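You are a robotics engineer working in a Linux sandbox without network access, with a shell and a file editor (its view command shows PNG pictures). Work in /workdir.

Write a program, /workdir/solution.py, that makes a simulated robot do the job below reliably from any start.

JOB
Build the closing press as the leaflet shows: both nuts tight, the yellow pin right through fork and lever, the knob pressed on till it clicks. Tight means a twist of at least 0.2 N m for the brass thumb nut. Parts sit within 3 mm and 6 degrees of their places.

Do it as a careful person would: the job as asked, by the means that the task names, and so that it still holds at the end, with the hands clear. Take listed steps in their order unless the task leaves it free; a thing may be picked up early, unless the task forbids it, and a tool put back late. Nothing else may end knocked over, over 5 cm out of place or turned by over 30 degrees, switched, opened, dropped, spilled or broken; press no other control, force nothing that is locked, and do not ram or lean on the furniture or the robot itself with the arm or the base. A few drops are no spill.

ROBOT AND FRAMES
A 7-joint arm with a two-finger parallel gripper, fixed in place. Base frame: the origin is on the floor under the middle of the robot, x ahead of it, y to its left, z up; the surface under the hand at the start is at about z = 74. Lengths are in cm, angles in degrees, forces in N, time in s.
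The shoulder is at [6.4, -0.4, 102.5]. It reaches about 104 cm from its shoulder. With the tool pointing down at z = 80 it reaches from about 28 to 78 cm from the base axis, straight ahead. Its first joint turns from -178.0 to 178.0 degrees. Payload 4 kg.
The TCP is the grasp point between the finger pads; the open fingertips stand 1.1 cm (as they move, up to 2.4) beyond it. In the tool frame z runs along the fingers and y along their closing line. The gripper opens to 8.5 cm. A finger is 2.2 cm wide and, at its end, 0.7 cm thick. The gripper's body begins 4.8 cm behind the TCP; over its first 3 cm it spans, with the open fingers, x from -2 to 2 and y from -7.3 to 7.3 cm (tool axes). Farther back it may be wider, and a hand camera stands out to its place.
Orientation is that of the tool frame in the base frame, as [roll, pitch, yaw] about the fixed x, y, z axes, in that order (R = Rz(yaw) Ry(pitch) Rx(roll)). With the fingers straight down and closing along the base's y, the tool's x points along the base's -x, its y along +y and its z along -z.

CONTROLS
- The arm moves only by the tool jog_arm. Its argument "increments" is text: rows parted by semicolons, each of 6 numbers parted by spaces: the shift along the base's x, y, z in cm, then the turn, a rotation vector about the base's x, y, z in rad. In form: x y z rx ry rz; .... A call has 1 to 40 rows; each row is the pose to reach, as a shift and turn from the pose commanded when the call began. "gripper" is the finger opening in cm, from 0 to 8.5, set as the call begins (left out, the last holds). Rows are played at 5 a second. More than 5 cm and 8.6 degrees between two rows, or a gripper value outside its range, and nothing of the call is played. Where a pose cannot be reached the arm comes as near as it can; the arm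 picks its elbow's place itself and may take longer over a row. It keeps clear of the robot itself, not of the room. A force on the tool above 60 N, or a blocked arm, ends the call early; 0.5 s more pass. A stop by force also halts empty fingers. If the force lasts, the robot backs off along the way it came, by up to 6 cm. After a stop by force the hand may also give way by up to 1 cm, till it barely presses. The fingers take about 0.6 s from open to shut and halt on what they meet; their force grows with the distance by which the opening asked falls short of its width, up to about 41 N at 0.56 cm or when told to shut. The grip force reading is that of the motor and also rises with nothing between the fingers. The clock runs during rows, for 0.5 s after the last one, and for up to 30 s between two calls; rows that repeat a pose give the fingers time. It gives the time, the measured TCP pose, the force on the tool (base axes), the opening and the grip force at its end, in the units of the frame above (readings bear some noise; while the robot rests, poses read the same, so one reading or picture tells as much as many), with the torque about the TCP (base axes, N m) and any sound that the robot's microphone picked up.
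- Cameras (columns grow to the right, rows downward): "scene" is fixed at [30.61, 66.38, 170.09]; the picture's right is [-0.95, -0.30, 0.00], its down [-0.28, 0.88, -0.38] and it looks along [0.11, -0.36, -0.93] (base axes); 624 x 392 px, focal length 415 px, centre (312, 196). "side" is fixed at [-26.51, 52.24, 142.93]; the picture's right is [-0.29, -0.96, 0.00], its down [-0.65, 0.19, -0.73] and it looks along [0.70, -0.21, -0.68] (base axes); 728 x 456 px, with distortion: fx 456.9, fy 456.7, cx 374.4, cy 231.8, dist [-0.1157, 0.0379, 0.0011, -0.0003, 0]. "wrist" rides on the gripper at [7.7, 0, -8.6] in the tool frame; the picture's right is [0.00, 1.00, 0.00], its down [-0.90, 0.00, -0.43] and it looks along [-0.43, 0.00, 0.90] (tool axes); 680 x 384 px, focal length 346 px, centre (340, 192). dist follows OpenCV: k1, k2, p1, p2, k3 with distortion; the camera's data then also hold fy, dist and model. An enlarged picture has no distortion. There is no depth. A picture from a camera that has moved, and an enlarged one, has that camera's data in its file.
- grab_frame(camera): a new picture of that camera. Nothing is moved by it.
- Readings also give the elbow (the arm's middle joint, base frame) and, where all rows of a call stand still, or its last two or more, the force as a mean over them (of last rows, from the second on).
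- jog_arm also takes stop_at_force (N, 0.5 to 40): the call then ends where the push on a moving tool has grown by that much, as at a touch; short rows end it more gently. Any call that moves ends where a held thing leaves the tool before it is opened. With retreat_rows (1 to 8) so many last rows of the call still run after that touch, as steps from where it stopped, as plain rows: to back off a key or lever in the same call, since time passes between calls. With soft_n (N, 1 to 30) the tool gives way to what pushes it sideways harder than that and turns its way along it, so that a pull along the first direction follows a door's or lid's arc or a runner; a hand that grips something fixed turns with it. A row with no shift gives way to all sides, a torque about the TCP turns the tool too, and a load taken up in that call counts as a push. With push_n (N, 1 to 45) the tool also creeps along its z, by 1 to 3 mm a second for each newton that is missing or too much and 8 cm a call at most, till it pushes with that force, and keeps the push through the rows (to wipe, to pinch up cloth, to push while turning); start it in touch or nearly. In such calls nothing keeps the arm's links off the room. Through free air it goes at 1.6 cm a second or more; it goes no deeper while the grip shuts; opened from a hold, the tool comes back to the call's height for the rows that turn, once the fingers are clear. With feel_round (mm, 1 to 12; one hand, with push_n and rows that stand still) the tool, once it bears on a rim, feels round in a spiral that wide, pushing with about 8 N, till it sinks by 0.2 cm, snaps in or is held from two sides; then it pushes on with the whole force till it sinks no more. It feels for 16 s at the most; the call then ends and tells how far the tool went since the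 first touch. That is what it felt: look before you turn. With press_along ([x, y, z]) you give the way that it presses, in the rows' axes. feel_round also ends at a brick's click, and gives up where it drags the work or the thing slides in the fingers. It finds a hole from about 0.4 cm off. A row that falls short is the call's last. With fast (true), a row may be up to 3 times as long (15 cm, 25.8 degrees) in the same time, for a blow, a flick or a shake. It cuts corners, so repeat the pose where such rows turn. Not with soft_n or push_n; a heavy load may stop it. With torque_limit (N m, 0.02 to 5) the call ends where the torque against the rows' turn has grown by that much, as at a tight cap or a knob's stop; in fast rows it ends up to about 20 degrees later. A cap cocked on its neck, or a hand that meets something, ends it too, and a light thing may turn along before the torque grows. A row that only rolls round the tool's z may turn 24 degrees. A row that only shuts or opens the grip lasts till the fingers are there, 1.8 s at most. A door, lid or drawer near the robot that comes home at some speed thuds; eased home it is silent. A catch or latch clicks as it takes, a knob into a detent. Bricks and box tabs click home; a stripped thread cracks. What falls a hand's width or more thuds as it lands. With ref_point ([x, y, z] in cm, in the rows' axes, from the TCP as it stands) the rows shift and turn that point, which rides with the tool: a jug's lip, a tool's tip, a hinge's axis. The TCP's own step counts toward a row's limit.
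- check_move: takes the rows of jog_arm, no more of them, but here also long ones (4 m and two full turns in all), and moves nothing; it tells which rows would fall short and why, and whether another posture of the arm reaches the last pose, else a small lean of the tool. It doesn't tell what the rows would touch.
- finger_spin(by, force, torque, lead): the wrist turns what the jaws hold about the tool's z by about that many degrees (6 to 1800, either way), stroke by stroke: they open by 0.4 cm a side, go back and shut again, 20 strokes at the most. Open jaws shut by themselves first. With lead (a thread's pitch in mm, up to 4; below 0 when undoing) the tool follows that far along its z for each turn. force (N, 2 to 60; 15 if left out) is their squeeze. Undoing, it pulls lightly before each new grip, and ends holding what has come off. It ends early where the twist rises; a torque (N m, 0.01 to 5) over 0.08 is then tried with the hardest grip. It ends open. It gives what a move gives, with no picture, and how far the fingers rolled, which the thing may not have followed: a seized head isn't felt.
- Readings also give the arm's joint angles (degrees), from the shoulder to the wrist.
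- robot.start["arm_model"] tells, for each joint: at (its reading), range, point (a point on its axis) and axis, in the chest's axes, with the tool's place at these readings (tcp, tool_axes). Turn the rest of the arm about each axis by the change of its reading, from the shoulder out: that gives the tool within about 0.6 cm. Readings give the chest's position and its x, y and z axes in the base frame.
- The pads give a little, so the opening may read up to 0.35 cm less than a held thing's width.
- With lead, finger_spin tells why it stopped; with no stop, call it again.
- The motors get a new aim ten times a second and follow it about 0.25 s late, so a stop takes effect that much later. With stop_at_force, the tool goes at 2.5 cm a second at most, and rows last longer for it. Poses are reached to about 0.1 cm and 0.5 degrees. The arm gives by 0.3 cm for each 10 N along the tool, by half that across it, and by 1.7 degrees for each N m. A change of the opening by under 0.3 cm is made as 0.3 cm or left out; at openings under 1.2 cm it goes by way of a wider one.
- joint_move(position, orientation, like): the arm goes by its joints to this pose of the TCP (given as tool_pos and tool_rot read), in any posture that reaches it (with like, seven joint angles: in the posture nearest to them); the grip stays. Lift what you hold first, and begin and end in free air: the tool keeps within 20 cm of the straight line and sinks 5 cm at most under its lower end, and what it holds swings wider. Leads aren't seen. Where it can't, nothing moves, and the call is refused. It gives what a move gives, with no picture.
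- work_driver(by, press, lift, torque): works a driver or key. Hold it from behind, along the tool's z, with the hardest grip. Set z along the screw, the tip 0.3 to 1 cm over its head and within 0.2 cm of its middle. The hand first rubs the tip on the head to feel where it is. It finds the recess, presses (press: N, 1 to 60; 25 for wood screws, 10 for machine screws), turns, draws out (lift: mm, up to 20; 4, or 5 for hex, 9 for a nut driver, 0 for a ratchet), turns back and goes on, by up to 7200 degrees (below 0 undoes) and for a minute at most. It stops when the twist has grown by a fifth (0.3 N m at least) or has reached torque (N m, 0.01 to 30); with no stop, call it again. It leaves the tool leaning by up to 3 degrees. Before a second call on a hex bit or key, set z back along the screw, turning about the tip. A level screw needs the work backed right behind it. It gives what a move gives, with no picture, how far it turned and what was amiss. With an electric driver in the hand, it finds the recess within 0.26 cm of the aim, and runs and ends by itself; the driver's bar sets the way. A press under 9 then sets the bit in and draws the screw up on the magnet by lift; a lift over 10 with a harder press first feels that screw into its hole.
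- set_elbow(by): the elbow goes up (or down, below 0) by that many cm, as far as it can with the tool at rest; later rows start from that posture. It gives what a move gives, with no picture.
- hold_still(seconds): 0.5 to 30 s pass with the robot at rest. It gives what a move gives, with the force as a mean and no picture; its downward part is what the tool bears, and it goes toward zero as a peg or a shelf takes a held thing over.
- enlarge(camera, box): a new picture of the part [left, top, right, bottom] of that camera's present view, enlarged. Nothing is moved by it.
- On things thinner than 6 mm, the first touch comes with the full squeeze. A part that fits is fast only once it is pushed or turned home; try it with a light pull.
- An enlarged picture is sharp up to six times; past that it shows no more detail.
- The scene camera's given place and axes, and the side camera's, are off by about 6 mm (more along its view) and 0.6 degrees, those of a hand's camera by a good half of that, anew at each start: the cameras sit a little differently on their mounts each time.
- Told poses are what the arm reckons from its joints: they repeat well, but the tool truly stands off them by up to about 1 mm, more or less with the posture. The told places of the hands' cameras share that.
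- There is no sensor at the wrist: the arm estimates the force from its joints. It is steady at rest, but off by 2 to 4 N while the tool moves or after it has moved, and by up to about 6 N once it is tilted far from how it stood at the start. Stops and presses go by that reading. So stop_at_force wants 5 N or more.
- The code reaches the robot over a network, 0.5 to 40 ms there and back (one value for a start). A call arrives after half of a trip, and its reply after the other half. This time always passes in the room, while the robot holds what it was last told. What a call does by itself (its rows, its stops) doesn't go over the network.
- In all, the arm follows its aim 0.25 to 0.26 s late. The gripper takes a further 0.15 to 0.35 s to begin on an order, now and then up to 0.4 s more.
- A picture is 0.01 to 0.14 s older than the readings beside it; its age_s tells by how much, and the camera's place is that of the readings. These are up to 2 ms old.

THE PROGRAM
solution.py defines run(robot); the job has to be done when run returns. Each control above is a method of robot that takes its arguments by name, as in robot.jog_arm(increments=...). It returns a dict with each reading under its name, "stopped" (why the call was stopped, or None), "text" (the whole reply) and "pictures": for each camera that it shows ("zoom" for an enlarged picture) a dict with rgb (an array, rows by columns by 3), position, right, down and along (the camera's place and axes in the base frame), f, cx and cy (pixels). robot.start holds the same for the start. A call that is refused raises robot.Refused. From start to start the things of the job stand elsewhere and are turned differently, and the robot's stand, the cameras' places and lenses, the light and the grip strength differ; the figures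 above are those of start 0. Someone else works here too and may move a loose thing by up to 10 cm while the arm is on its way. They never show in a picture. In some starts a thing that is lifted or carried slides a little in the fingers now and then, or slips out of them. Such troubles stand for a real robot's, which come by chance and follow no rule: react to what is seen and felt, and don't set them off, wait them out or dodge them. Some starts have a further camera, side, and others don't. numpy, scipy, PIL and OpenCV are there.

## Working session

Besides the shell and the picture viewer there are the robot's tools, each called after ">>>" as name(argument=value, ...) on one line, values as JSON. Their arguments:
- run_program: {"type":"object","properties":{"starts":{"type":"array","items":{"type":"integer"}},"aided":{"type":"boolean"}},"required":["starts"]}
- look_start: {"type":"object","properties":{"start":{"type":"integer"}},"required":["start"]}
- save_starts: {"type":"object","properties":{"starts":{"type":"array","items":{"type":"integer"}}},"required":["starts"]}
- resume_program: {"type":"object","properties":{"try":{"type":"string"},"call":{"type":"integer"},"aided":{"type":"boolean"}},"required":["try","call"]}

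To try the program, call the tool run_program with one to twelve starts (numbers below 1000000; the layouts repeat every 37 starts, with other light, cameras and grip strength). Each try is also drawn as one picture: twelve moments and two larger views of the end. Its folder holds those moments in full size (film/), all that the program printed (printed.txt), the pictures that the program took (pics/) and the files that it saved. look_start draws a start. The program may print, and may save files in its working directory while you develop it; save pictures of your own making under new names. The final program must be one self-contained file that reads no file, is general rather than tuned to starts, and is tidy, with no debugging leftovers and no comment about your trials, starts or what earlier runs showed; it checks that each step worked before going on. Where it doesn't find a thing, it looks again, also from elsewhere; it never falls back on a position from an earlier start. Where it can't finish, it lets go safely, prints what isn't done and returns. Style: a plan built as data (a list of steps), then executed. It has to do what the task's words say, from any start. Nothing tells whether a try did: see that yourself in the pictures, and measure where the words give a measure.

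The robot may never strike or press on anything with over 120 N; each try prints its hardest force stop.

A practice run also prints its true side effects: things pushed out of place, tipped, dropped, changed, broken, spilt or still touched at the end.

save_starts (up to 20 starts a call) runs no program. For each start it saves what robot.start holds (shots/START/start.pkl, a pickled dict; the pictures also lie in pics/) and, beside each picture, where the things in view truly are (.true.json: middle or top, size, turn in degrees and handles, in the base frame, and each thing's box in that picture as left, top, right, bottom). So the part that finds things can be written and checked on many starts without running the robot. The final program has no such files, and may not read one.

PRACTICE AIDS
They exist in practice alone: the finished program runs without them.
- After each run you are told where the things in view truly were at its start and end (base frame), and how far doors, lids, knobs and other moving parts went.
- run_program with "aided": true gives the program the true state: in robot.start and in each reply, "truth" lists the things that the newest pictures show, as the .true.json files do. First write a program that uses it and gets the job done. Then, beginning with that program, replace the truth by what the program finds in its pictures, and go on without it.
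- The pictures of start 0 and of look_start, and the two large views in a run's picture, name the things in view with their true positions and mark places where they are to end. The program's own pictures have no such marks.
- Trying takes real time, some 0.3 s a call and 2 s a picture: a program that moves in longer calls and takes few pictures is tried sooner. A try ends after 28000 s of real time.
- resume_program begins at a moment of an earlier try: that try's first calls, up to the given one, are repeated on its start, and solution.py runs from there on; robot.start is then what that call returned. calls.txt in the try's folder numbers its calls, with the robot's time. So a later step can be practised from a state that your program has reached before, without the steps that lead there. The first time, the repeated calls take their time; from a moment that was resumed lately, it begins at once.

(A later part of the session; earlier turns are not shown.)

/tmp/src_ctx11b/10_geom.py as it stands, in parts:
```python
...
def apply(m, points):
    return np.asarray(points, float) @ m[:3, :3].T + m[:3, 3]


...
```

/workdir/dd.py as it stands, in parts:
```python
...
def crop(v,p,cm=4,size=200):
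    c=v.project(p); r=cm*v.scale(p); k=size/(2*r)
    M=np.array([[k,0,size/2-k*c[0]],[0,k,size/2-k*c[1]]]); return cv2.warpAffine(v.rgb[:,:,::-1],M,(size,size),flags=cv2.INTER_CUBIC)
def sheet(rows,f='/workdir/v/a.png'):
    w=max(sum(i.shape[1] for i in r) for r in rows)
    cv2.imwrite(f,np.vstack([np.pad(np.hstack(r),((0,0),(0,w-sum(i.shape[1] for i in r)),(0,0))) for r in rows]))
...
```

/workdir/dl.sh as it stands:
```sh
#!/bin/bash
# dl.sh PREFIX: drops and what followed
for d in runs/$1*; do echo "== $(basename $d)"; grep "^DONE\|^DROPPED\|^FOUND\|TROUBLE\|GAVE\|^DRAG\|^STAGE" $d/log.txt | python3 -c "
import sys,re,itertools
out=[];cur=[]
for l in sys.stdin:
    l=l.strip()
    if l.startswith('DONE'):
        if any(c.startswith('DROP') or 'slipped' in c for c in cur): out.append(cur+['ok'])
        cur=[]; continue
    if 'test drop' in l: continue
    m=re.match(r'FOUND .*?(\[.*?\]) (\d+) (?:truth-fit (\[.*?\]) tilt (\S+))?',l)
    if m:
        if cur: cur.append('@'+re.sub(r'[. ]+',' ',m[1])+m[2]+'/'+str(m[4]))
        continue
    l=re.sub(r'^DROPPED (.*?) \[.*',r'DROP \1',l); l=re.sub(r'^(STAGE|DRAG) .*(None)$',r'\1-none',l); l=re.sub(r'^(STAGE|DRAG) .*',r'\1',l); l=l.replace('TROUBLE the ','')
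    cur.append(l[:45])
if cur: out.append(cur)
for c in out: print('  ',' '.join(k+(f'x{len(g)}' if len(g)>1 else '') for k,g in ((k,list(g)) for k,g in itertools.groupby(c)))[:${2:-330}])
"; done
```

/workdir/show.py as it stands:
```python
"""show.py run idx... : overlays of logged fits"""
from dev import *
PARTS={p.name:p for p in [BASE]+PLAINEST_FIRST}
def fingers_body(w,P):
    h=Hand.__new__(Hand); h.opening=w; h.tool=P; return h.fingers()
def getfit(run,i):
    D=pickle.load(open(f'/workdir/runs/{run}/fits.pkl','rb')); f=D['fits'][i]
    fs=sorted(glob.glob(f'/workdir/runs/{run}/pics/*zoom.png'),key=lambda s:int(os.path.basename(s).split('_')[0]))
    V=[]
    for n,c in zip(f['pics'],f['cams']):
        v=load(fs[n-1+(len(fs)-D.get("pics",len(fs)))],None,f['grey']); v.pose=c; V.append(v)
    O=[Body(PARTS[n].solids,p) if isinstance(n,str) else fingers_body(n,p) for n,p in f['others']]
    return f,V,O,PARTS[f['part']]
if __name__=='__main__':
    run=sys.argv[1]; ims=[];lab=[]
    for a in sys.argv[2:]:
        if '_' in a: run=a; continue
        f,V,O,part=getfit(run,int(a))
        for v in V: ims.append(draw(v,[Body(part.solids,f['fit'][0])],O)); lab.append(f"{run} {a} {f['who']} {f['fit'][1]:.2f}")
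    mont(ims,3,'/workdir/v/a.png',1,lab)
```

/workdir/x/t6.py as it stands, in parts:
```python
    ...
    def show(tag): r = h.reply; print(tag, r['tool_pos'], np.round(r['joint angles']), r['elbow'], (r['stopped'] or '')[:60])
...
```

>>> run_program(starts=[134,135,136,137,138,139,140,141,142,143,144,145], aided=true)

```text
start 134: the program ran to its end; ended at 1588 s after 680 calls; force stops 0; side effects: none; picture: runs/056_start134/film.png
truly, at the start (base frame, cm): brass die middle [36.2, 36.6, 75.1], turned 28.0 degrees; ram bar middle [24.0, 46.7, 74.7], turned -45.0 degrees; black punch middle [48.7, 50.2, 75.9], turned 124.0 degrees; blue bridge middle [41.4, 23.6, 76.5], turned 38.0 degrees; push rod middle [32.3, 40.2, 75.9], turned -153.0 degrees; steel lever middle [24.2, 38.4, 75.4], turned -130.0 degrees; yellow pivot pin middle [53.4, 37.1, 74.6], turned -77.0 degrees; return spring middle [18.1, 57.1, 76.2], turned 11.0 degrees; red spacer middle [38.1, 67.4, 75.0], turned 73.0 degrees; return spring middle [45.9, 54.7, 76.2], turned 81.0 degrees; red spacer middle [30.9, 60.6, 75.0], turned 112.0 degrees; black ball knob middle [24.2, 31.1, 75.3], turned 129.0 degrees; brass thumb nut middle [34.5, 55.0, 74.7], turned 59.0 degrees; brass thumb nut middle [30.9, 47.4, 74.7], turned -137.0 degrees; red catch cup middle [9.5, 59.0, 76.4], turned -45.0 degrees; grey outlet spout middle [17.4, 66.7, 78.3], turned -45.0 degrees
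truly, at the end (base frame, cm): brass die middle [42.8, 43.5, 75.9], turned 135.0 degrees; ram bar middle [42.8, 43.5, 80.8], turned -45.0 degrees; black punch middle [42.8, 43.6, 80.6], turned 123.0 degrees; blue bridge middle [44.0, 44.7, 86.1], turned -45.0 degrees; push rod middle [29.8, 36.6, 74.6], turned -15.0 degrees; steel lever middle [24.1, 38.3, 75.4], turned -144.0 degrees; yellow pivot pin middle [53.4, 37.1, 74.6], turned -77.0 degrees; return spring middle [38.9, 47.4, 77.8], turned -9.0 degrees; red spacer middle [38.9, 47.4, 82.5], turned 57.0 degrees; return spring middle [46.6, 39.6, 77.8], turned 68.0 degrees; red spacer middle [46.6, 39.6, 82.5], turned 114.0 degrees; black ball knob middle [24.2, 31.1, 75.3], turned 129.0 degrees; brass thumb nut middle [38.9, 47.4, 85.7], turned -28.0 degrees; brass thumb nut middle [35.9, 46.0, 76.3], turned -74.0 degrees; pin rack middle [57.6, 32.9, 75.1], turned -45.0 degrees; grey outlet spout middle [17.4, 66.7, 78.3], turned -45.0 degrees
Stopped: the thumb nut does not go into its place. Not done: right thumb nut, push rod into the bridge, lever into the fork, pin through fork and lever, knob onto the lever
real 2140 cpu 363 pics 245

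start 135: the program ran to its end; ended at 1624 s after 674 calls; force stops 0; side effects: none; picture: runs/056_start135/film.png
truly, at the start (base frame, cm): brass die middle [47.5, -2.4, 75.1], turned -131.0 degrees; ram bar middle [40.5, -17.6, 74.7], turned -133.0 degrees; black punch middle [50.4, -41.9, 75.9], turned 132.0 degrees; blue bridge middle [15.8, -30.7, 76.5], turned 101.0 degrees; push rod middle [59.7, -26.3, 75.9], turned -178.0 degrees; steel lever middle [37.3, -9.4, 75.4], turned 106.0 degrees; yellow pivot pin middle [51.2, -36.7, 74.6], turned 6.0 degrees; return spring middle [42.2, -39.3, 76.2], turned -111.0 degrees; red spacer middle [56.4, -17.4, 75.0], turned -176.0 degrees; return spring middle [34.1, -30.2, 76.2], turned -160.0 degrees; red spacer middle [22.9, -39.7, 75.0], turned -176.0 degrees; black ball knob middle [27.6, -27.6, 75.3], turned 175.0 degrees; brass thumb nut middle [44.2, 3.0, 74.7], turned 19.0 degrees; brass thumb nut middle [47.1, -24.0, 74.8], turned -83.0 degrees; red catch cup middle [55.5, 1.1, 76.4], turned -135.0 degrees; grey outlet spout middle [63.1, -6.8, 78.3], turned -135.0 degrees
truly, at the end (base frame, cm): brass die middle [40.0, -32.2, 75.9], turned -135.0 degrees; ram bar middle [40.0, -32.2, 80.8], turned 45.0 degrees; black punch middle [40.0, -32.2, 80.6], turned 86.0 degrees; blue bridge middle [41.1, -33.4, 86.1], turned -135.0 degrees; push rod middle [39.9, -32.2, 84.4], turned 168.0 degrees; steel lever middle [39.0, -31.3, 87.7], turned -135.0 degrees; yellow pivot pin middle [42.2, -35.5, 87.4], turned -135.0 degrees; return spring middle [43.9, -28.3, 77.8], turned -79.0 degrees; red spacer middle [36.0, -36.0, 82.5], turned 155.0 degrees; return spring middle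 [36.1, -36.0, 77.8], turned -151.0 degrees; red spacer middle [43.9, -28.3, 82.5], turned -136.0 degrees; black ball knob middle [35.1, -27.3, 89.0], turned -80.0 degrees; brass thumb nut middle [43.8, -28.3, 85.7], turned -65.0 degrees; brass thumb nut middle [36.1, -36.1, 85.7], turned 162.0 degrees; pin rack middle [29.4, -47.0, 75.1], turned -135.0 degrees; leaflet middle [63.7, -48.7, 87.3], turned -131.0 degrees
real 1517 cpu 195 pics 217

start 136: the program ran to its end; ended at 2188 s after 927 calls; force stops 0; side effects: none; picture: runs/056_start136/film.png
truly, at the start (base frame, cm): brass die middle [53.9, 20.6, 75.1], turned -61.0 degrees; ram bar middle [10.3, 50.7, 74.7], turned -142.0 degrees; black punch middle [29.3, 49.6, 75.9], turned -49.0 degrees; blue bridge middle [38.8, 16.1, 76.5], turned -102.0 degrees; push rod middle [31.1, 30.3, 75.9], turned 2.0 degrees; steel lever middle [20.7, 36.0, 75.4], turned 1.0 degrees; yellow pivot pin middle [63.9, 35.3, 74.6], turned 137.0 degrees; return spring middle [33.7, 61.4, 76.2], turned 40.0 degrees; red spacer middle [8.9, 39.5, 75.0], turned 33.0 degrees; return spring middle [44.6, 49.6, 76.2], turned -156.0 degrees; red spacer middle [48.2, 44.8, 75.0], turned 8.0 degrees; black ball knob middle [25.2, 22.2, 75.3], turned 24.0 degrees; brass thumb nut middle [24.2, 54.8, 74.7], turned 142.0 degrees; brass thumb nut middle [39.7, 53.0, 74.7], turned -108.0 degrees
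truly, at the end (base frame, cm): brass die middle [39.3, 40.0, 75.9], turned 135.0 degrees; ram bar middle [39.2, 40.0, 80.8], turned -45.0 degrees; black punch middle [39.3, 40.0, 80.6], turned -127.0 degrees; blue bridge middle [40.5, 41.2, 86.1], turned -45.0 degrees; push rod middle [39.3, 40.0, 84.4], turned 2.0 degrees; steel lever middle [38.4, 39.1, 87.7], turned -45.0 degrees; yellow pivot pin middle [42.6, 42.3, 87.4], turned -45.0 degrees; return spring middle [43.1, 36.1, 77.8], turned 17.0 degrees; red spacer middle [43.1, 36.1, 82.5], turned -13.0 degrees; return spring middle [35.4, 43.8, 77.8], turned -146.0 degrees; red spacer middle [35.4, 43.9, 82.5], turned 8.0 degrees; black ball knob middle [34.4, 35.2, 89.0], turned 23.0 degrees; brass thumb nut middle [43.1, 36.1, 85.7], turned -45.0 degrees; brass thumb nut middle [35.3, 43.9, 85.7], turned -154.0 degrees; pin rack middle [54.2, 29.3, 75.1], turned -45.0 degrees; leaflet middle [58.6, 59.4, 87.3], turned -44.0 degrees
real 2640 cpu 484 pics 319

start 137: the program ran to its end; ended at 2528 s after 1103 calls; force stops 0; side effects: press bridge was dropped, not set down; press nut was dropped, not set down; press lever was dropped, not set down; picture: runs/056_start137/film.png
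truly, at the start (base frame, cm): brass die middle [34.0, 39.6, 75.1], turned 24.0 degrees; ram bar middle [27.5, 48.8, 74.7], turned -41.0 degrees; black punch middle [48.1, 34.3, 75.9], turned -125.0 degrees; blue bridge middle [44.2, 20.7, 76.5], turned 141.0 degrees; push rod middle [48.0, 56.6, 75.9], turned 29.0 degrees; steel lever middle [16.4, 47.4, 75.4], turned -101.0 degrees; yellow pivot pin middle [73.9, 44.5, 74.6], turned -133.0 degrees; return spring middle [28.8, 67.3, 76.2], turned 107.0 degrees; red spacer middle [32.2, 55.7, 75.0], turned -161.0 degrees; return spring middle [41.3, 36.8, 76.2], turned -45.0 degrees; red spacer middle [43.2, 60.0, 75.0], turned -5.0 degrees; black ball knob middle [33.7, 28.8, 75.3], turned 82.0 degrees; brass thumb nut middle [17.3, 58.3, 74.7], turned -35.0 degrees; brass thumb nut middle [25.8, 58.4, 74.7], turned 56.0 degrees
truly, at the end (base frame, cm): brass die middle [42.8, 50.6, 75.9], turned 135.0 degrees; ram bar middle [42.8, 50.6, 80.8], turned -45.0 degrees; black punch middle [42.8, 50.6, 80.6], turned -124.0 degrees; blue bridge middle [44.0, 51.8, 86.1], turned -45.0 degrees; push rod middle [42.8, 50.6, 84.4], turned 54.0 degrees; steel lever middle [41.9, 49.7, 87.7], turned -45.0 degrees; yellow pivot pin middle [46.1, 52.8, 87.4], turned -46.0 degrees; return spring middle [46.7, 46.7, 77.8], turned 116.0 degrees; red spacer middle [46.6, 46.6, 82.5], turned -132.0 degrees; return spring middle [38.9, 54.4, 77.8], turned -30.0 degrees; red spacer middle [38.9, 54.4, 82.5], turned -6.0 degrees; black ball knob middle [37.9, 45.8, 88.9], turned 85.0 degrees; brass thumb nut middle [38.9, 54.4, 85.7], turned -30.0 degrees; brass thumb nut middle [46.7, 46.7, 85.7], turned -13.0 degrees; pin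 rack middle [57.9, 39.5, 75.1], turned -43.0 degrees
real 2485 cpu 417 pics 381

start 138: the program ran to its end; ended at 1260 s after 576 calls; force stops 0; side effects: press bridge on the floor; press bridge was dropped, not set down; press ram was dropped, not set down; picture: runs/056_start138/film.png
truly, at the start (base frame, cm): brass die middle [29.1, 26.3, 75.1], turned -112.0 degrees; ram bar middle [41.2, 36.3, 74.7], turned -90.0 degrees; black punch middle [41.4, -6.9, 75.9], turned 146.0 degrees; blue bridge middle [37.5, 7.9, 76.5], turned 13.0 degrees; push rod middle [45.0, -0.1, 75.9], turned 90.0 degrees; steel lever middle [31.1, 34.0, 75.4], turned -112.0 degrees; yellow pivot pin middle [59.7, 3.5, 74.6], turned -180.0 degrees; return spring middle [51.0, 3.4, 76.2], turned -114.0 degrees; red spacer middle [47.4, 28.2, 75.0], turned 6.0 degrees; return spring middle [60.0, 20.1, 76.2], turned 57.0 degrees; red spacer middle [36.5, 27.1, 75.0], turned 72.0 degrees; black ball knob middle [36.2, 19.4, 75.3], turned 52.0 degrees; brass thumb nut middle [57.3, 40.4, 74.7], turned 31.0 degrees; brass thumb nut middle [42.9, 18.5, 74.7], turned 177.0 degrees; pin rack middle [54.0, -2.5, 75.1], turned -90.0 degrees
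truly, at the end (base frame, cm): brass die middle [51.0, 15.5, 75.9], turned -90.0 degrees; ram bar middle [51.0, 15.5, 80.8], turned -90.0 degrees; black punch middle [51.0, 15.5, 80.6], turned -157.0 degrees; blue bridge middle [28.9, 0.5, 4.5], turned 178.0 degrees; push rod middle [45.0, -0.1, 75.9], turned 90.0 degrees; steel lever middle [31.1, 34.0, 75.4], turned -112.0 degrees; yellow pivot pin middle [59.7, 3.5, 74.6], turned -180.0 degrees; return spring middle [51.0, 10.0, 77.8], turned -169.0 degrees; red spacer middle [51.0, 21.0, 82.5], turned -22.0 degrees; return spring middle [51.0, 21.0, 77.8], turned 70.0 degrees; red spacer middle [51.0, 10.0, 82.5], turned 28.0 degrees; black ball knob middle [36.2, 19.4, 75.3], turned 52.0 degrees; brass thumb nut middle [57.3, 40.4, 74.7], turned 31.0 degrees; brass thumb nut middle [44.1, 21.2, 74.7], turned -172.0 degrees; red catch cup middle [38.5, 50.0, 76.4], turned -90.0 degrees; white thumb nut middle [33.5, 58.0, 74.7], turned -90.0 degrees
Stopped: the bridge is not to be seen. Not done: bridge onto the posts, left thumb nut, right thumb nut, push rod into the bridge, lever into the fork, pin through fork and lever, knob onto the lever
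real 2536 cpu 605 pics 214

start 139: the program ran to its end; ended at 776 s after 396 calls; force stops 0; side effects: none; picture: runs/056_start139/film.png
truly, at the start (base frame, cm): brass die middle [66.6, 32.5, 75.1], turned -146.0 degrees; ram bar middle [42.7, 61.2, 74.7], turned 138.0 degrees; black punch middle [59.1, 37.9, 75.9], turned -101.0 degrees; blue bridge middle [45.3, 25.6, 76.5], turned -44.0 degrees; push rod middle [36.6, 36.8, 75.9], turned -13.0 degrees; steel lever middle [27.3, 39.3, 75.4], turned -38.0 degrees; yellow pivot pin middle [51.1, 35.1, 74.6], turned 86.0 degrees; return spring middle [38.0, 57.9, 76.2], turned 105.0 degrees; red spacer middle [20.6, 39.0, 75.0], turned 41.0 degrees; return spring middle [45.9, 38.7, 76.2], turned -141.0 degrees; red spacer middle [24.6, 55.6, 75.0], turned -155.0 degrees; black ball knob middle [35.0, 31.0, 75.3], turned -94.0 degrees; brass thumb nut middle [33.9, 62.6, 74.7], turned 83.0 degrees; brass thumb nut middle [33.7, 49.4, 74.7], turned -50.0 degrees; red catch cup middle [13.1, 62.6, 76.4], turned -45.0 degrees; grey outlet spout middle [21.0, 70.2, 78.3], turned -45.0 degrees
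truly, at the end (base frame, cm): brass die middle [46.3, 47.1, 75.9], turned -45.0 degrees; ram bar middle [46.3, 47.0, 80.8], turned 135.0 degrees; black punch middle [46.3, 47.1, 80.6], turned -85.0 degrees; blue bridge middle [45.3, 25.6, 76.5], turned -44.0 degrees; push rod middle [36.6, 36.8, 75.9], turned -13.0 degrees; steel lever middle [27.3, 39.3, 75.4], turned -38.0 degrees; yellow pivot pin middle [51.1, 35.1, 74.6], turned 86.0 degrees; return spring middle [42.4, 51.0, 77.8], turned 87.0 degrees; red spacer middle [30.6, 43.7, 77.2], turned 50.0 degrees; return spring middle [50.2, 43.2, 77.8], turned -164.0 degrees; red spacer middle [42.4, 50.9, 82.5], turned 175.0 degrees; black ball knob middle [35.0, 31.0, 75.3], turned -94.0 degrees; brass thumb nut middle [33.9, 62.6, 74.7], turned 83.0 degrees; brass thumb nut middle [33.7, 49.4, 74.7], turned -50.0 degrees; red catch cup middle [13.1, 62.6, 76.4], turned -45.0 degrees; white thumb nut middle [3.9, 64.7, 74.7], turned -45.0 degrees
Stopped: the spacer is not to be seen. Not done: right spacer, bridge onto the posts, left thumb nut, right thumb nut, push rod into the bridge, lever into the fork, pin through fork and lever, knob onto the lever
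real 1096 cpu 173 pics 153

start 140: the program ran to its end; ended at 1366 s after 653 calls; force stops 0; side effects: press buffer on the floor; picture: runs/056_start140/film.png
truly, at the start (base frame, cm): brass die middle [42.1, 29.2, 75.1], turned 113.0 degrees; ram bar middle [18.7, 50.5, 74.7], turned -48.0 degrees; black punch middle [53.3, 34.0, 75.9], turned 24.0 degrees; blue bridge middle [34.0, 39.2, 76.5], turned -53.0 degrees; push rod middle [30.2, 63.0, 75.9], turned -117.0 degrees; steel lever middle [14.9, 45.6, 75.4], turned -135.0 degrees; yellow pivot pin middle [49.8, 49.3, 74.6], turned 4.0 degrees; return spring middle [12.7, 58.6, 76.2], turned -19.0 degrees; red spacer middle [24.6, 75.1, 75.0], turned 20.0 degrees; return spring middle [39.8, 58.2, 76.2], turned 172.0 degrees; red spacer middle [8.5, 44.6, 75.0], turned -107.0 degrees; black ball knob middle [21.4, 34.8, 75.3], turned 116.0 degrees; brass thumb nut middle [4.3, 59.9, 74.7], turned -155.0 degrees; brass thumb nut middle [26.7, 50.3, 74.7], turned -18.0 degrees
truly, at the end (base frame, cm): brass die middle [35.7, 50.6, 75.9], turned -45.0 degrees; ram bar middle [35.7, 50.6, 80.8], turned -45.0 degrees; black punch middle [35.7, 50.6, 80.6], turned 5.0 degrees; blue bridge middle [34.0, 39.2, 76.5], turned -53.0 degrees; push rod middle [30.2, 63.0, 75.9], turned -117.0 degrees; steel lever middle [14.8, 45.6, 75.4], turned -134.0 degrees; yellow pivot pin middle [49.8, 49.3, 74.6], turned 4.0 degrees; return spring middle [31.7, 54.5, 77.8], turned -57.0 degrees; red spacer middle [31.8, 54.5, 82.5], turned -85.0 degrees; return spring middle [39.6, 46.7, 77.8], turned 166.0 degrees; red spacer middle [14.6, 54.2, 1.0], turned 24.0 degrees; black ball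 knob middle [21.4, 34.8, 75.3], turned 116.0 degrees; brass thumb nut middle [4.3, 59.9, 74.7], turned -155.0 degrees; brass thumb nut middle [26.7, 50.3, 74.7], turned -18.0 degrees; red catch cup middle [2.4, 66.2, 76.4], turned -45.0 degrees; white thumb nut middle [-6.7, 68.2, 74.7], turned -45.0 degrees
Stopped: the spacer is not to be seen. Not done: right spacer, bridge onto the posts, left thumb nut, right thumb nut, push rod into the bridge, lever into the fork, pin through fork and lever, knob onto the lever
real 2163 cpu 396 pics 262

start 141: the program ran to its end; ended at 2686 s after 1150 calls; force stops 0; side effects: press die was dropped, not set down; press bridge was dropped, not set down; press nut was dropped, not set down; picture: runs/056_start141/film.png
truly, at the start (base frame, cm): brass die middle [46.8, 49.2, 75.1], turned 111.0 degrees; ram bar middle [16.1, 53.8, 74.7], turned -47.0 degrees; black punch middle [46.7, 42.6, 75.9], turned -138.0 degrees; blue bridge middle [37.7, 32.6, 76.5], turned 50.0 degrees; push rod middle [52.3, 41.8, 75.9], turned -59.0 degrees; steel lever middle [25.4, 40.5, 75.4], turned -138.0 degrees; yellow pivot pin middle [46.6, 25.6, 74.6], turned 109.0 degrees; return spring middle [33.3, 59.1, 76.2], turned 145.0 degrees; red spacer middle [30.9, 65.4, 75.0], turned 116.0 degrees; return spring middle [13.8, 45.6, 76.2], turned -73.0 degrees; red spacer middle [7.0, 45.0, 75.0], turned 66.0 degrees; black ball knob middle [32.4, 21.6, 75.3], turned 43.0 degrees; brass thumb nut middle [9.8, 50.8, 74.7], turned -78.0 degrees; brass thumb nut middle [23.8, 53.4, 74.7], turned -131.0 degrees; red catch cup middle [6.0, 62.6, 76.4], turned -45.0 degrees; white thumb nut middle [-3.2, 64.7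, 74.7], turned -45.0 degrees
truly, at the end (base frame, cm): brass die middle [39.2, 47.0, 75.9], turned 135.0 degrees; ram bar middle [39.2, 47.0, 80.8], turned -45.0 degrees; black punch middle [39.2, 47.1, 80.6], turned -26.0 degrees; blue bridge middle [40.5, 48.3, 86.1], turned -45.0 degrees; push rod middle [39.2, 47.1, 84.4], turned 74.0 degrees; steel lever middle [38.3, 46.2, 87.7], turned -46.0 degrees; yellow pivot pin middle [42.6, 49.3, 87.4], turned -46.0 degrees; return spring middle [43.1, 43.1, 77.8], turned 124.0 degrees; red spacer middle [43.1, 43.1, 82.5], turned -45.0 degrees; return spring middle [35.3, 50.9, 77.8], turned -99.0 degrees; red spacer middle [35.3, 51.0, 82.5], turned 36.0 degrees; black ball knob middle [34.3, 42.3, 88.9], turned 49.0 degrees; brass thumb nut middle [43.1, 43.2, 85.7], turned -170.0 degrees; brass thumb nut middle [35.3, 50.9, 85.7], turned -155.0 degrees; pin rack middle [54.1, 36.4, 75.1], turned -45.0 degrees; leaflet middle [53.7, 65.3, 87.3], turned -47.0 degrees
real 2897 cpu 521 pics 420

start 142: the program ran to its end; ended at 3336 s after 1576 calls; force stops 0; side effects: press bridge was dropped, not set down; press ram was dropped, not set down; press nut was dropped, not set down; picture: runs/056_start142/film.png
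truly, at the start (base frame, cm): brass die middle [41.7, 31.8, 75.1], turned -70.0 degrees; ram bar middle [27.3, 57.2, 74.7], turned 43.0 degrees; black punch middle [39.2, 24.8, 75.9], turned 154.0 degrees; blue bridge middle [52.1, 22.4, 76.5], turned -22.0 degrees; push rod middle [44.0, 41.7, 75.9], turned -96.0 degrees; steel lever middle [36.7, 43.8, 75.4], turned -35.0 degrees; yellow pivot pin middle [66.9, 44.7, 74.6], turned -75.0 degrees; return spring middle [55.0, 57.6, 76.2], turned -106.0 degrees; red spacer middle [58.1, 46.8, 75.0], turned 50.0 degrees; return spring middle [56.8, 52.1, 76.2], turned 62.0 degrees; red spacer middle [50.4, 52.0, 75.0], turned 52.0 degrees; black ball knob middle [23.1, 38.4, 75.3], turned -142.0 degrees; brass thumb nut middle [33.7, 48.9, 74.7], turned -150.0 degrees; brass thumb nut middle [42.4, 54.5, 74.7], turned 74.0 degrees; red catch cup middle [16.6, 59.1, 76.4], turned -45.0 degrees; grey outlet spout middle [24.5, 66.7, 78.3], turned -45.0 degrees
truly, at the end (base frame, cm): brass die middle [49.8, 43.5, 75.9], turned 135.0 degrees; ram bar middle [49.8, 43.5, 80.8], turned -45.0 degrees; black punch middle [49.9, 43.5, 80.6], turned 33.0 degrees; blue bridge middle [51.1, 44.7, 86.1], turned -45.0 degrees; push rod middle [49.9, 43.5, 84.4], turned -82.0 degrees; steel lever middle [49.0, 42.5, 87.7], turned -44.0 degrees; yellow pivot pin middle [53.2, 45.7, 87.4], turned -46.0 degrees; return spring middle [45.9, 47.4, 77.8], turned -113.0 degrees; red spacer middle [53.7, 39.6, 82.5], turned 48.0 degrees; return spring middle [53.7, 39.6, 77.8], turned 67.0 degrees; red spacer middle [46.0, 47.4, 82.5], turned -113.0 degrees; black ball knob middle [45.2, 38.5, 88.9], turned -25.0 degrees; brass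 thumb nut middle [53.7, 39.6, 85.7], turned -8.0 degrees; brass thumb nut middle [45.9, 47.4, 85.7], turned 114.0 degrees; pin rack middle [64.7, 32.9, 75.1], turned -45.0 degrees
real 3199 cpu 559 pics 566

start 143: the program ran to its end; ended at 2066 s after 871 calls; force stops 0; side effects: none; picture: runs/056_start143/film.png
truly, at the start (base frame, cm): brass die middle [40.8, 28.8, 75.1], turned 45.0 degrees; ram bar middle [10.7, 46.7, 74.7], turned -164.0 degrees; black punch middle [50.0, 17.3, 75.9], turned 20.0 degrees; blue bridge middle [37.4, 10.7, 76.5], turned 121.0 degrees; push rod middle [59.4, 27.3, 75.9], turned 22.0 degrees; steel lever middle [17.6, 43.5, 75.4], turned 135.0 degrees; yellow pivot pin middle [52.2, 46.1, 74.6], turned -62.0 degrees; return spring middle [29.3, 66.2, 76.2], turned -54.0 degrees; red spacer middle [18.3, 35.4, 75.0], turned -16.0 degrees; return spring middle [37.8, 49.0, 76.2], turned 0.0 degrees; red spacer middle [17.0, 29.1, 75.0], turned -22.0 degrees; black ball knob middle [28.9, 23.2, 75.3], turned -131.0 degrees; brass thumb nut middle [25.3, 58.1, 74.7], turned -73.0 degrees; brass thumb nut middle [30.9, 52.0, 74.7], turned 15.0 degrees; pin rack middle [54.1, 29.4, 75.1], turned -45.0 degrees
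truly, at the end (base frame, cm): brass die middle [39.2, 40.0, 75.9], turned 135.0 degrees; ram bar middle [39.2, 40.0, 80.8], turned -45.0 degrees; black punch middle [39.3, 40.0, 80.6], turned -29.0 degrees; blue bridge middle [40.4, 41.2, 86.1], turned -45.0 degrees; push rod middle [39.2, 40.0, 84.4], turned 147.0 degrees; steel lever middle [38.3, 39.1, 87.7], turned -44.0 degrees; yellow pivot pin middle [42.5, 42.3, 87.4], turned -45.0 degrees; return spring middle [35.3, 43.9, 77.8], turned -45.0 degrees; red spacer middle [35.3, 43.9, 82.5], turned -46.0 degrees; return spring middle [43.1, 36.0, 77.8], turned 23.0 degrees; red spacer middle [43.1, 36.1, 82.5], turned -62.0 degrees; black ball knob middle [34.4, 35.1, 89.0], turned -131.0 degrees; brass thumb nut middle [35.3, 43.9, 85.7], turned -26.0 degrees; brass thumb nut middle [43.1, 36.1, 85.7], turned -58.0 degrees; pin rack middle [54.1, 29.4, 75.1], turned -45.0 degrees; leaflet middle [56.3, 63.6, 87.3], turned -47.0 degrees
real 1923 cpu 251 pics 295

start 144: the program ran to its end; ended at 3264 s after 1366 calls; force stops 0; side effects: press die was dropped, not set down; press nut was dropped, not set down; picture: runs/056_start144/film.png
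truly, at the start (base frame, cm): brass die middle [28.0, 14.3, 75.1], turned 56.0 degrees; ram bar middle [59.5, 8.1, 74.7], turned -68.0 degrees; black punch middle [39.7, -8.0, 75.9], turned -78.0 degrees; blue bridge middle [34.1, -22.8, 76.5], turned -43.0 degrees; push rod middle [44.2, -18.4, 75.9], turned -165.0 degrees; steel lever middle [33.9, 9.6, 75.4], turned 178.0 degrees; yellow pivot pin middle [60.5, -28.8, 74.6], turned 47.0 degrees; return spring middle [53.2, -13.2, 76.2], turned -74.0 degrees; red spacer middle [25.0, 1.0, 75.0], turned 90.0 degrees; return spring middle [47.7, -16.2, 76.2], turned 132.0 degrees; red spacer middle [32.0, -2.6, 75.0], turned -125.0 degrees; black ball knob middle [26.7, -9.2, 75.3], turned -171.0 degrees; brass thumb nut middle [52.1, 10.2, 74.7], turned -151.0 degrees; brass thumb nut middle [44.1, -6.7, 74.7], turned 13.0 degrees; pin rack middle [54.0, -22.5, 75.1], turned -90.0 degrees
truly, at the end (base frame, cm): brass die middle [51.0, -4.5, 75.9], turned 91.0 degrees; ram bar middle [51.0, -4.5, 80.8], turned -90.0 degrees; black punch middle [51.0, -4.5, 80.6], turned -148.0 degrees; blue bridge middle [52.7, -4.5, 86.1], turned -91.0 degrees; push rod middle [51.0, -4.5, 84.4], turned -114.0 degrees; steel lever middle [49.7, -4.5, 87.7], turned -90.0 degrees; yellow pivot pin middle [55.0, -5.3, 87.4], turned -91.0 degrees; return spring middle [51.0, -10.0, 77.8], turned -58.0 degrees; red spacer middle [51.0, -10.0, 82.5], turned -157.0 degrees; return spring middle [51.0, 1.0, 77.8], turned 114.0 degrees; red spacer middle [51.0, 1.0, 82.5], turned -125.0 degrees; black ball knob middle [44.2, -4.5, 88.9], turned -141.0 degrees; brass thumb nut middle [51.0, 1.0, 85.7], turned 125.0 degrees; brass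 thumb nut middle [51.0, -10.0, 85.7], turned 56.0 degrees; pin rack middle [54.0, -22.5, 75.1], turned -90.0 degrees; leaflet middle [79.3, 0.6, 87.3], turned -81.0 degrees
real 3512 cpu 821 pics 455

start 145: the program ran to its end; ended at 3299 s after 1493 calls; force stops 0; side effects: press nut was dropped, not set down; press nut was dropped, not set down; press bridge was dropped, not set down; picture: runs/056_start145/film.png
truly, at the start (base frame, cm): brass die middle [36.1, 28.0, 75.1], turned 162.0 degrees; ram bar middle [47.4, 23.5, 74.7], turned 173.0 degrees; black punch middle [45.3, -24.9, 75.9], turned 79.0 degrees; blue bridge middle [30.5, -15.8, 76.5], turned 106.0 degrees; push rod middle [39.9, -11.5, 75.9], turned -163.0 degrees; steel lever middle [29.6, 15.4, 75.4], turned 6.0 degrees; yellow pivot pin middle [57.6, -10.2, 74.6], turned 179.0 degrees; return spring middle [58.1, 12.7, 76.2], turned -14.0 degrees; red spacer middle [61.9, -1.5, 75.0], turned -153.0 degrees; return spring middle [52.0, 11.5, 76.2], turned -27.0 degrees; red spacer middle [59.5, 20.4, 75.0], turned 142.0 degrees; black ball knob middle [33.9, -4.2, 75.3], turned -72.0 degrees; brass thumb nut middle [39.1, 3.0, 74.7], turned 91.0 degrees; brass thumb nut middle [41.5, -4.1, 74.7], turned 165.0 degrees; pin rack middle [54.0, -17.5, 75.1], turned -90.0 degrees; leaflet middle [79.7, 0.6, 87.3], turned -86.0 degrees
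truly, at the end (base frame, cm): brass die middle [51.0, 0.5, 75.9], turned -90.0 degrees; ram bar middle [51.0, 0.5, 80.8], turned -90.0 degrees; black punch middle [50.9, 0.5, 80.6], turned 102.0 degrees; blue bridge middle [52.7, 0.5, 86.1], turned -90.0 degrees; push rod middle [51.0, 0.5, 84.4], turned -160.0 degrees; steel lever middle [49.7, 0.4, 87.7], turned -90.0 degrees; yellow pivot pin middle [55.0, -0.3, 87.4], turned -90.0 degrees; return spring middle [51.0, 6.0, 77.8], turned -11.0 degrees; red spacer middle [51.0, -5.0, 82.5], turned -160.0 degrees; return spring middle [51.0, -5.0, 77.8], turned 51.0 degrees; red spacer middle [51.0, 6.0, 82.5], turned -66.0 degrees; black ball knob middle [44.2, 0.4, 88.9], turned -166.0 degrees; brass thumb nut middle [51.0, -5.0, 85.7], turned -29.0 degrees; brass thumb nut middle [51.0, 6.0, 85.7], turned 172.0 degrees; pin rack middle [54.0, -17.5, 75.1], turned -90.0 degrees; leaflet middle [79.7, 0.6, 87.3], turned -86.0 degrees
real 3163 cpu 598 pics 524
```

```bash
cd /workdir; ./dl.sh 056 420; cat runs/056*/log.txt | grep -c "^DROPPED"; cat runs/056*/log.txt | grep -c "slipped"
```

```text
== 056_start134
   DROP ram bar @[ -0 -16 2 ]6/7 ok
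   part slipped out of the fingers @[-20 4 1 ]0/0 DROP spacer @[-20 14 1 ]0/0 ok
   DROP thumb nut @[-7 -3 2 ]180/180 DRAG-none fingers have no room at the thumb nut @[-7 -3 2 ]180/180 DRAG-none fingers have no room at the thumb nut @[-7 -3 2 ]180/180 DRAG-none fingers have no room at the thumb nut @[-7 -3 2 ]180/180 DRAG-none fingers have no room at the thumb nut @[-7 -3 2 ]180/180 DRAG-none fingers have no room at the thumb nut @[-7 -3 2 ]180/180 DRAG-none fingers have no room at the thumb nut @[-
== 056_start135
   DROP ram bar @[ 4 -20 1 ]0/180 ok
   DROP spacer ok
   DROP lever @[-15 -23 1 ]90/90 STAGEx4 @[-19 -10 1 ]90/90 @[-19 -10 1 ]0/0 DROP lever @[-19 -10 1 ]0/0 ok
== 056_start136
   DROP punch @[-13 17 1 ]80/80 DRAG @[-15 15 1 ]80/80 STAGEx4 DRAG @[-16 13 1 ]80/80 STAGEx4 @[-23 -10 1 ]80/80 STAGEx4 @[-29 -20 2 ]0/0 ok
   DROP thumb nut @[-9 16 1 ]11/17 DROP thumb nut @[-2 15 1 ]180/180 STAGEx4 @[-24 -17 1 ]90/90 ok
   DROP pin @[10 9 1 ]83/130 DROP pin @[15 3 1 ]115/82 STAGEx4 @[-22 -17 1 ]83/79 ok
== 056_start137
   DROP spring @[8 7 1 ]90/90 STAGEx4 @[ 6 -13 1 ]90/90 ok
   DROP bridge @[ 20 -16 2 ]0/0 ok
   thumb nut is no longer where it was @[-26 -4 1 ]0/0 DROP thumb nut @[ 1 -7 1 ]180/180 STAGEx4 @[ -2 -17 1 ]91/90 DROP thumb nut @[ -9 -11 1 ]0/0 ok
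   DROP push rod @[-11 -7 1 ]90/90 STAGEx4 @[ -2 -16 2 ]0/180 DROP push rod @[ -6 -17 1 ]90/90 STAGEx4 @[ 18 -16 2 ]0/0 ok
   DROP lever @[-17 -21 1 ]0/0 DROP lever @[-13 -13 1 ]0/0 ok
   DROP pin @[13 3 1 ]83/155 DROP pin @[15 2 2 ]180/90 DRAG @[13 4 1 ]83/30 STAGEx4 @[-17 -17 1 ]83/14 ok
   DROP knob @[ 9 -22 1 ]0/0 ok
== 056_start138
   DROP spring ok
   DROP ram bar @[-10 -3 1 ]11/14 DRAG @[-12 -6 1 ]0/0 ok
   DROP punch @[-1 0 8 ]74/74 STAGEx4 @[-21 -1 1 ]80/80 STAGEx4 @[-26 -17 1 ]80/80 STAGEx4 @[-21 -1 2 ]0/0 ok
   DROP bridge @[ 3 -9 3 ]7/8 DROP bridge GAVE UP the bridge is not to be seen
== 056_start139
   STAGEx4 @[-25 -18 1 ]0/0 DROP die @[-27 -19 1 ]0/0 ok
   DROP spacer @[ -9 -14 3 ]90/90 fingers missed the spacer @[-21 -9 1 ]0/0 ok
   GAVE UP the spacer is not to be seen
== 056_start140
   die is no longer where it was @[26 -7 1 ]0/0 DROP die @[14 4 1 ]0/0 ok
   part slipped out of the fingers @[-13 -23 1 ]0/0 ok
   DROP punch @[ 9 11 2 ]180/180 STAGEx4 part slipped out of the fingers @[-24 -16 1 ]80/80 STAGEx4 @[-17 -8 2 ]0/0 ok
   DROP spacer @[-15 -1 1 ]0/180 DROP spacer @[-26 1 1 ]0/0 ok
   DRAG spacer is no longer where it was @[-33 -13 1 ]90/0 DRAG spacer is no longer where it was GAVE UP the spacer is not to be seen
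== 056_start141
   DRAG @[4 9 1 ]0/0x2 DROP die @[3 7 1 ]0/0 STAGEx4 @[-31 -20 1 ]0/0 ok
   DROP punch ok
   DROP spacer @[-22 -24 1 ]0/0 ok
   DROP bridge @[ 6 -14 2 ]0/0 ok
   DROP thumb nut @[-8 11 1 ]0/0 ok
   part slipped out of the fingers @[-24 -18 1 ]0/0 ok
   DROP push rod @[12 4 1 ]90/90 STAGEx4 @[-23 -16 2 ]0/0 ok
   DROP pin @[13 11 0 ]83/136 ok
   DROP knob @[-52 -22 1 ]0/0 ok
== 056_start142
   DROP ram bar @[-25 -11 1 ]0/0 ok
   part slipped out of the fingers @[ 8 -21 1 ]80/80 STAGEx4 part slipped out of the fingers @[-21 -22 1 ]80/80 STAGEx4 @[ 1 -17 2 ]0/0 DROP punch @[ 4 -22 2 ]180/180 STAGEx4 @[-24 -16 1 ]80/80 STAGEx4 @[ 1 -17 2 ]0/0 DROP punch @[ 3 -13 1 ]80/80 STAGEx4 @[-23 -15 2 ]0/0 part slipped out of the fingers @[-21 -15 1 ]80/80 STAGEx4 @[ 1 -17 2 ]0/0 part slipped out of the fingers @[ 1 -17 2 ]0/0 ok
   DROP spacer @[-5 16 1 ]0/180 ok
   DROP bridge @[ 16 -13 2 ]0/0 ok
   DROP thumb nut @[-0 -3 3 ]90/90 DRAG-none fingers have no room at the thumb nut @[-13 2 1 ]0/0 DROP thumb nut @[-13 2 1 ]0/0 ok
   STAGEx4 part slipped out of the fingers @[-0 -7 1 ]90/90 STAGEx4 @[ 7 -16 2 ]0/0 DROP push rod @[ 8 -18 1 ]90/90 STAGEx4 part slipped out of the fingers @[ 8 -18 2 ]0/0 ok
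   DROP knob @[ -8 -16 1 ]76/77 STAGEx4 @[-24 -17 1 ]0/0 part slipped out of the fingers @[-6 -6 1 ]134/134 DRAG @[-6 -7 1 ]83/77 STAGEx4 @[-24 -17 1 ]76/77 STAGEx4 part slipped out of the fingers @[-24 -27 1 ]110/111 STAGEx4 @[-21 -17 1 ]78/77 STAGEx4 @[-10 -17 1 ]0/0 ok
== 056_start143
   DROP die @[ 9 -6 2 ]23/34 STAGEx4 @[ -3 -14 1 ]0/0 ok
   part slipped out of the fingers ok
   DROP punch @[ 22 -11 1 ]80/80 STAGEx4 @[-26 -18 2 ]0/0 ok
   DROP spacer @[ -8 -24 1 ]0/0 ok
   part slipped out of the fingers @[-9 6 1 ]0/0 DROP thumb nut @[-7 8 1 ]180/180 STAGEx4 @[ 19 -12 1 ]90/90 ok
   part slipped out of the fingers @[21 6 1 ]90/78 STAGEx4 part slipped out of the fingers @[ 17 -17 0 ]92/90 STAGEx4 @[-20 3 2 ]0/0 ok
== 056_start144
   DROP die @[-15 -23 1 ]0/0 ok
   DROP punch @[ 3 -5 1 ]80/49 DRAG @[ 5 -5 1 ]64/58 DRAG @[ 5 -5 1 ]63/59 DRAG @[ 5 -5 1 ]65/60 DRAG @[ 5 -5 1 ]63/60 DRAG punch cannot be gripped for its seat @[ 5 -5 1 ]63/60 DRAG @[ 5 -5 1 ]64/61 DRAG @[ 5 -5 1 ]65/62 DRAG @[ 5 -5 1 ]65/62 DRAG @[ 5 -5 1 ]65/62 DRAG punch cannot be gripped for its seat @[ 6 -5 1 ]80/80 DRAG @[ 6 -6 1 ]80/80 DRAG @[ 6 -5 1 ]80/80 DRAG @[ 6 -6 1 ]80/80 DRAG @[ 6 -8 1 ]80/80 STAGEx4 pu
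   DROP spacer @[ -6 -10 1 ]90/90 STAGEx4 @[-22 -6 1 ]90/90 DROP spacer @[ -2 -19 1 ]0/0 ok
   part slipped out of the fingers @[ 9 20 1 ]45/44 DRAG @[10 20 1 ]10/32 DROP thumb nut @[ 4 14 1 ]180/180 STAGEx4 @[-21 -4 1 ]90/90 ok
   DROP push rod @[16 -8 0 ]90/90 STAGEx4 @[-20 -4 2 ]0/0 ok
   DROP pin @[13 19 0 ]83/22 ok
== 056_start145
   DROP spacer @[-16 -6 1 ]90/90 DROP spacer @[-21 -10 1 ]90/90 STAGEx4 @[-20 0 1 ]90/90 ok
   DROP spacer @[ 2 10 1 ]0/0 DROP spacer @[5 3 3 ]0/0 ok
   DROP bridge @[ 5 -9 1 ]143/143 STAGEx4 @[-19 -8 4 ]90/90 STAGEx4 @[-17 7 3 ]0/0 DROP bridge @[ 3 13 1 ]143/143 STAGEx4 @[-19 -8 4 ]90/90 STAGEx4 @[-17 7 2 ]0/0 ok
   DROP thumb nut @[-2 2 12 ]180/178 DRAG-none fingers have no room at the thumb nut @[ 5 -9 1 ]0/0 DROP thumb nut @[ 3 -7 1 ]0/0 ok
   STAGEx4 part slipped out of the fingers @[-13 4 1 ]0/0 ok
   DROP push rod @[ 14 -15 1 ]90/90 STAGEx4 @[-21 -6 1 ]90/90 STAGEx4 @[-19 5 1 ]90/90 STAGEx4 @[-21 -6 2 ]0/0 part slipped out of the fingers @[-24 -6 1 ]90/90 STAGEx4 @[-20 3 2 ]0/180 ok
   DROP knob @[-32 -24 1 ]160/160 STAGEx4 @[-22 -7 1 ]77/77 STAGEx4 @[-19 3 1 ]0/0 ok
73
19
```

```bash
cd /workdir && python3 - <<'E'
from dd import *
import show
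ims=[];lab=[]
for run,pat in (('056_start134','FOUND thumb nut \[-7'),('056_start139','FOUND spacer \[ -9')):
    t=open(f'runs/{run}/log.txt').read(); i=re.search(pat,t).start(); k=int(re.findall(r' fit(\d+) measure',t[:i])[-2])
    f,V,O,part=show.getfit(run,k); print(run,k)
    for v in V: ims.append(crop(v,apply(f['fit'][0],part.middle),9,400))
sheet([ims[:3],ims[3:]])
E
awk '/DROPPED spacer/{f=1} f' runs/056_start139/log.txt | grep -v "inspect\|host_in" | cut -c1-170 | sed -n '9,22p;40,60p'
```

```text
056_start134 707
056_start139 433
 fit419 measure spacer score 0.57 n407 d[-0.2  -0.23 -0.01] r[ 0.  -0.   3.1] truth-fit [ 0.21  0.23 -0.06] tilt 90 yaw 54.0
 fit420 measure spacer score 0.62 n398 d[-0.3  -0.15 -0.49] r[ 0.3 -0.3  2.9] truth-fit [0.31 0.14 0.42] tilt 90 yaw 54.0
 fit421 measure spacer score 0.56 n403 d[-0.   -0.   -0.02] r[ 0.  0. -0.] truth-fit [ 0.21  0.23 -0.08] tilt 90 yaw 54.0
 fit422 measure spacer score 0.63 n393 d[-0.11  0.08 -0.5 ] r[ 0.1 -0.1 -0.2] truth-fit [0.32 0.15 0.4 ] tilt 90 yaw 54.0
 fit423 measure spacer score 0.94 n329 d[ 0.04  0.05 -0.05] r[0. 0. 0.] truth-fit [ 0.03  0.03 -0.04] tilt 0 yaw -155.0
 fit424 measure spacer score 0.94 n329 d[ 0.03  0.06 -0.1 ] r[ 0.  -0.3 -0. ] truth-fit [0.04 0.02 0.  ] tilt 0 yaw -155.0
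 fit425 measure thumb nut score 0.94 n166 d[ 0.02  0.08 -0.05] r[0. 0. 0.] truth-fit [-0.  0. -0.] tilt 0 yaw 83.0
 fit426 measure thumb nut score 0.92 n168 d[ 0.02  0.11 -0.17] r[-1.7  1.5  0. ] truth-fit [-0.   -0.02  0.11] tilt 0 yaw 83.0
 fit427 measure thumb nut score 0.97 n243 d[ 0.05  0.01 -0.07] r[0. 0. 0.] truth-fit [ 0.02  0.07 -0.01] tilt 0 yaw -50.0
 fit428 measure thumb nut score 0.95 n229 d[ 0.05 -0.01 -0.15] r[-3.   0.2  0. ] truth-fit [0.02 0.09 0.07] tilt 0 yaw -50.0
 fit429 measure knob score 0.93 n96 d[ 0.07 -0.15 -0.11] r[0. 0. 0.] truth-fit [0.04 0.17 0.13] tilt 0 yaw -94.0
 fit430 measure knob score 0.93 n95 d[ 0.05 -0.2  -0.22] r[0. 0. 0.] truth-fit [0.06 0.22 0.25] tilt 0 yaw -94.0
 fit431 measure lever score 0.82 n577 d[-0.01 -0.04 -0.06] r[ 0.  0. -0.] truth-fit [0.04 0.05 0.09] tilt 0 yaw -38.0
 fit432 measure lever score 0.83 n583 d[-0.01 -0.05 -0.09] r[-0.2  0.1 -0. ] truth-fit [0.04 0.05 0.12] tilt 0 yaw -38.0
 fit442 measure spacer score 0.92 n456 d[0.04 0.02 0.01] r[-0.5  0.5 -0. ] truth-fit [ 0.03  0.06 -0.1 ] tilt 0 yaw -155.0
 fit443 measure thumb nut score 0.95 n231 d[ 0.04  0.07 -0.01] r[0. 0. 0.] truth-fit [-0.02  0.02 -0.04] tilt 0 yaw 83.0
 fit444 measure thumb nut score 0.93 n230 d[ 0.07  0.05 -0.07] r[-2.5 -1.2 -0. ] truth-fit [-0.05  0.03  0.02] tilt 0 yaw 83.0
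 fit445 measure thumb nut score 0.93 n186 d[ 0.09 -0.03 -0.09] r[0. 0. 0.] truth-fit [-0.02  0.11  0.02] tilt 0 yaw -50.0
 fit446 measure thumb nut score 0.93 n187 d[ 0.1  -0.06 -0.15] r[-0.1  0.6  0. ] truth-fit [-0.03  0.13  0.08] tilt 0 yaw -50.0
 fit447 measure lever score 0.76 n543 d[ 0.   -0.05  0.02] r[0.  0.  0.5] truth-fit [0.03 0.05 0.  ] tilt 0 yaw -38.0
 fit448 measure lever score 0.75 n545 d[-0.   -0.04  0.03] r[-0.2 -0.3  0.4] truth-fit [ 0.03  0.05 -0.01] tilt 0 yaw -38.0
FOUND spacer [-21.  -9.   1.] 0 truth-fit [ 0.02  0.05 -0.09] tilt 0 yaw -155.0
 grip fetch spacer cost 21 pick [ 3. -0. -0.] place [-9. -0.  0.] r 58.571 11328 cpu 0.199
 fit449 hover spacer score 0.92 n393 d[0.02 0.06 0.  ] r[0. 0. 0.] truth-fit [ 0.01 -0.   -0.09] tilt 0 yaw -155.0
 fit450 hover spacer score 0.93 n393 d[0.02 0.07 0.02] r[0. 0. 0.] truth-fit [ 0.   -0.02 -0.11] tilt 0 yaw -155.0
  #300 t566  hover<pinch<take  p[24.66, 55.6, 80.29] F[0.0, 3.0, 1.4] w3.64 q3=-3 q7=2  
  #301 t568  pinch<take<fetch {'stop_at_force': 7} p[24.59, 55.65, 76.9] F[-0.6, 1.3, 2.8] w3.64 q3=-3 q7=2  
  #302 t570  grip<pinch<take<fetch {'gripper': 0.0} p[24.58, 55.66, 76.91] F[-0.6, 1.2, 3.1] w2.59 q3=-3 q7=2  
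  #303 t571  take<fetch<do  p[24.59, 55.64, 78.49] F[-0.1, 0.8, -0.1] w2.59 q3=-3 q7=2  
 fit451 check_hold spacer score 0.89 n378 d[-0.02 -0.    0.01] r[-0.1  0.1 -0. ] inhand err [-0.01  0.02  0.09] at [-0.04  0.01  1.89] tilt 0
 fit452 check_hold spacer score 0.91 n373 d[-0.05 -0.01  0.05] r[ 0.1 -0.1  0. ] inhand err [0.02 0.02 0.05] at [-0.04  0.01  1.89] tilt 0
 fit453 check_hold spacer score 0.94 n385 d[ 0.01 -0.    0.01] r[ 0. -0.  0.] inhand err [-0.04 -0.03  0.01] at [-0.05 -0.04  1.82] tilt 0
 fit454 check_hold spacer score 0.93 n371 d[ 0.   -0.01  0.02] r[ 0.2 -0.3  0. ] inhand err [-0.03 -0.02  0.  ] at [-0.05 -0.04  1.82] tilt 0
  #308 t576  line_up<insert<do  p[42.38, 50.92, 90.37] F[0.0, 1.2, 2.7] w2.59 q3=4 q7=-7  
  #309 t577  line_up<insert<do {'stop_at_force': 7} p[42.38, 50.94, 89.88] F[1.0, 1.1, 2.4] w2.59 q3=4 q7=-7  <stdin>:4: SyntaxWarning: invalid escape sequence '\['
<stdin>:4: SyntaxWarning: invalid escape sequence '\['
```

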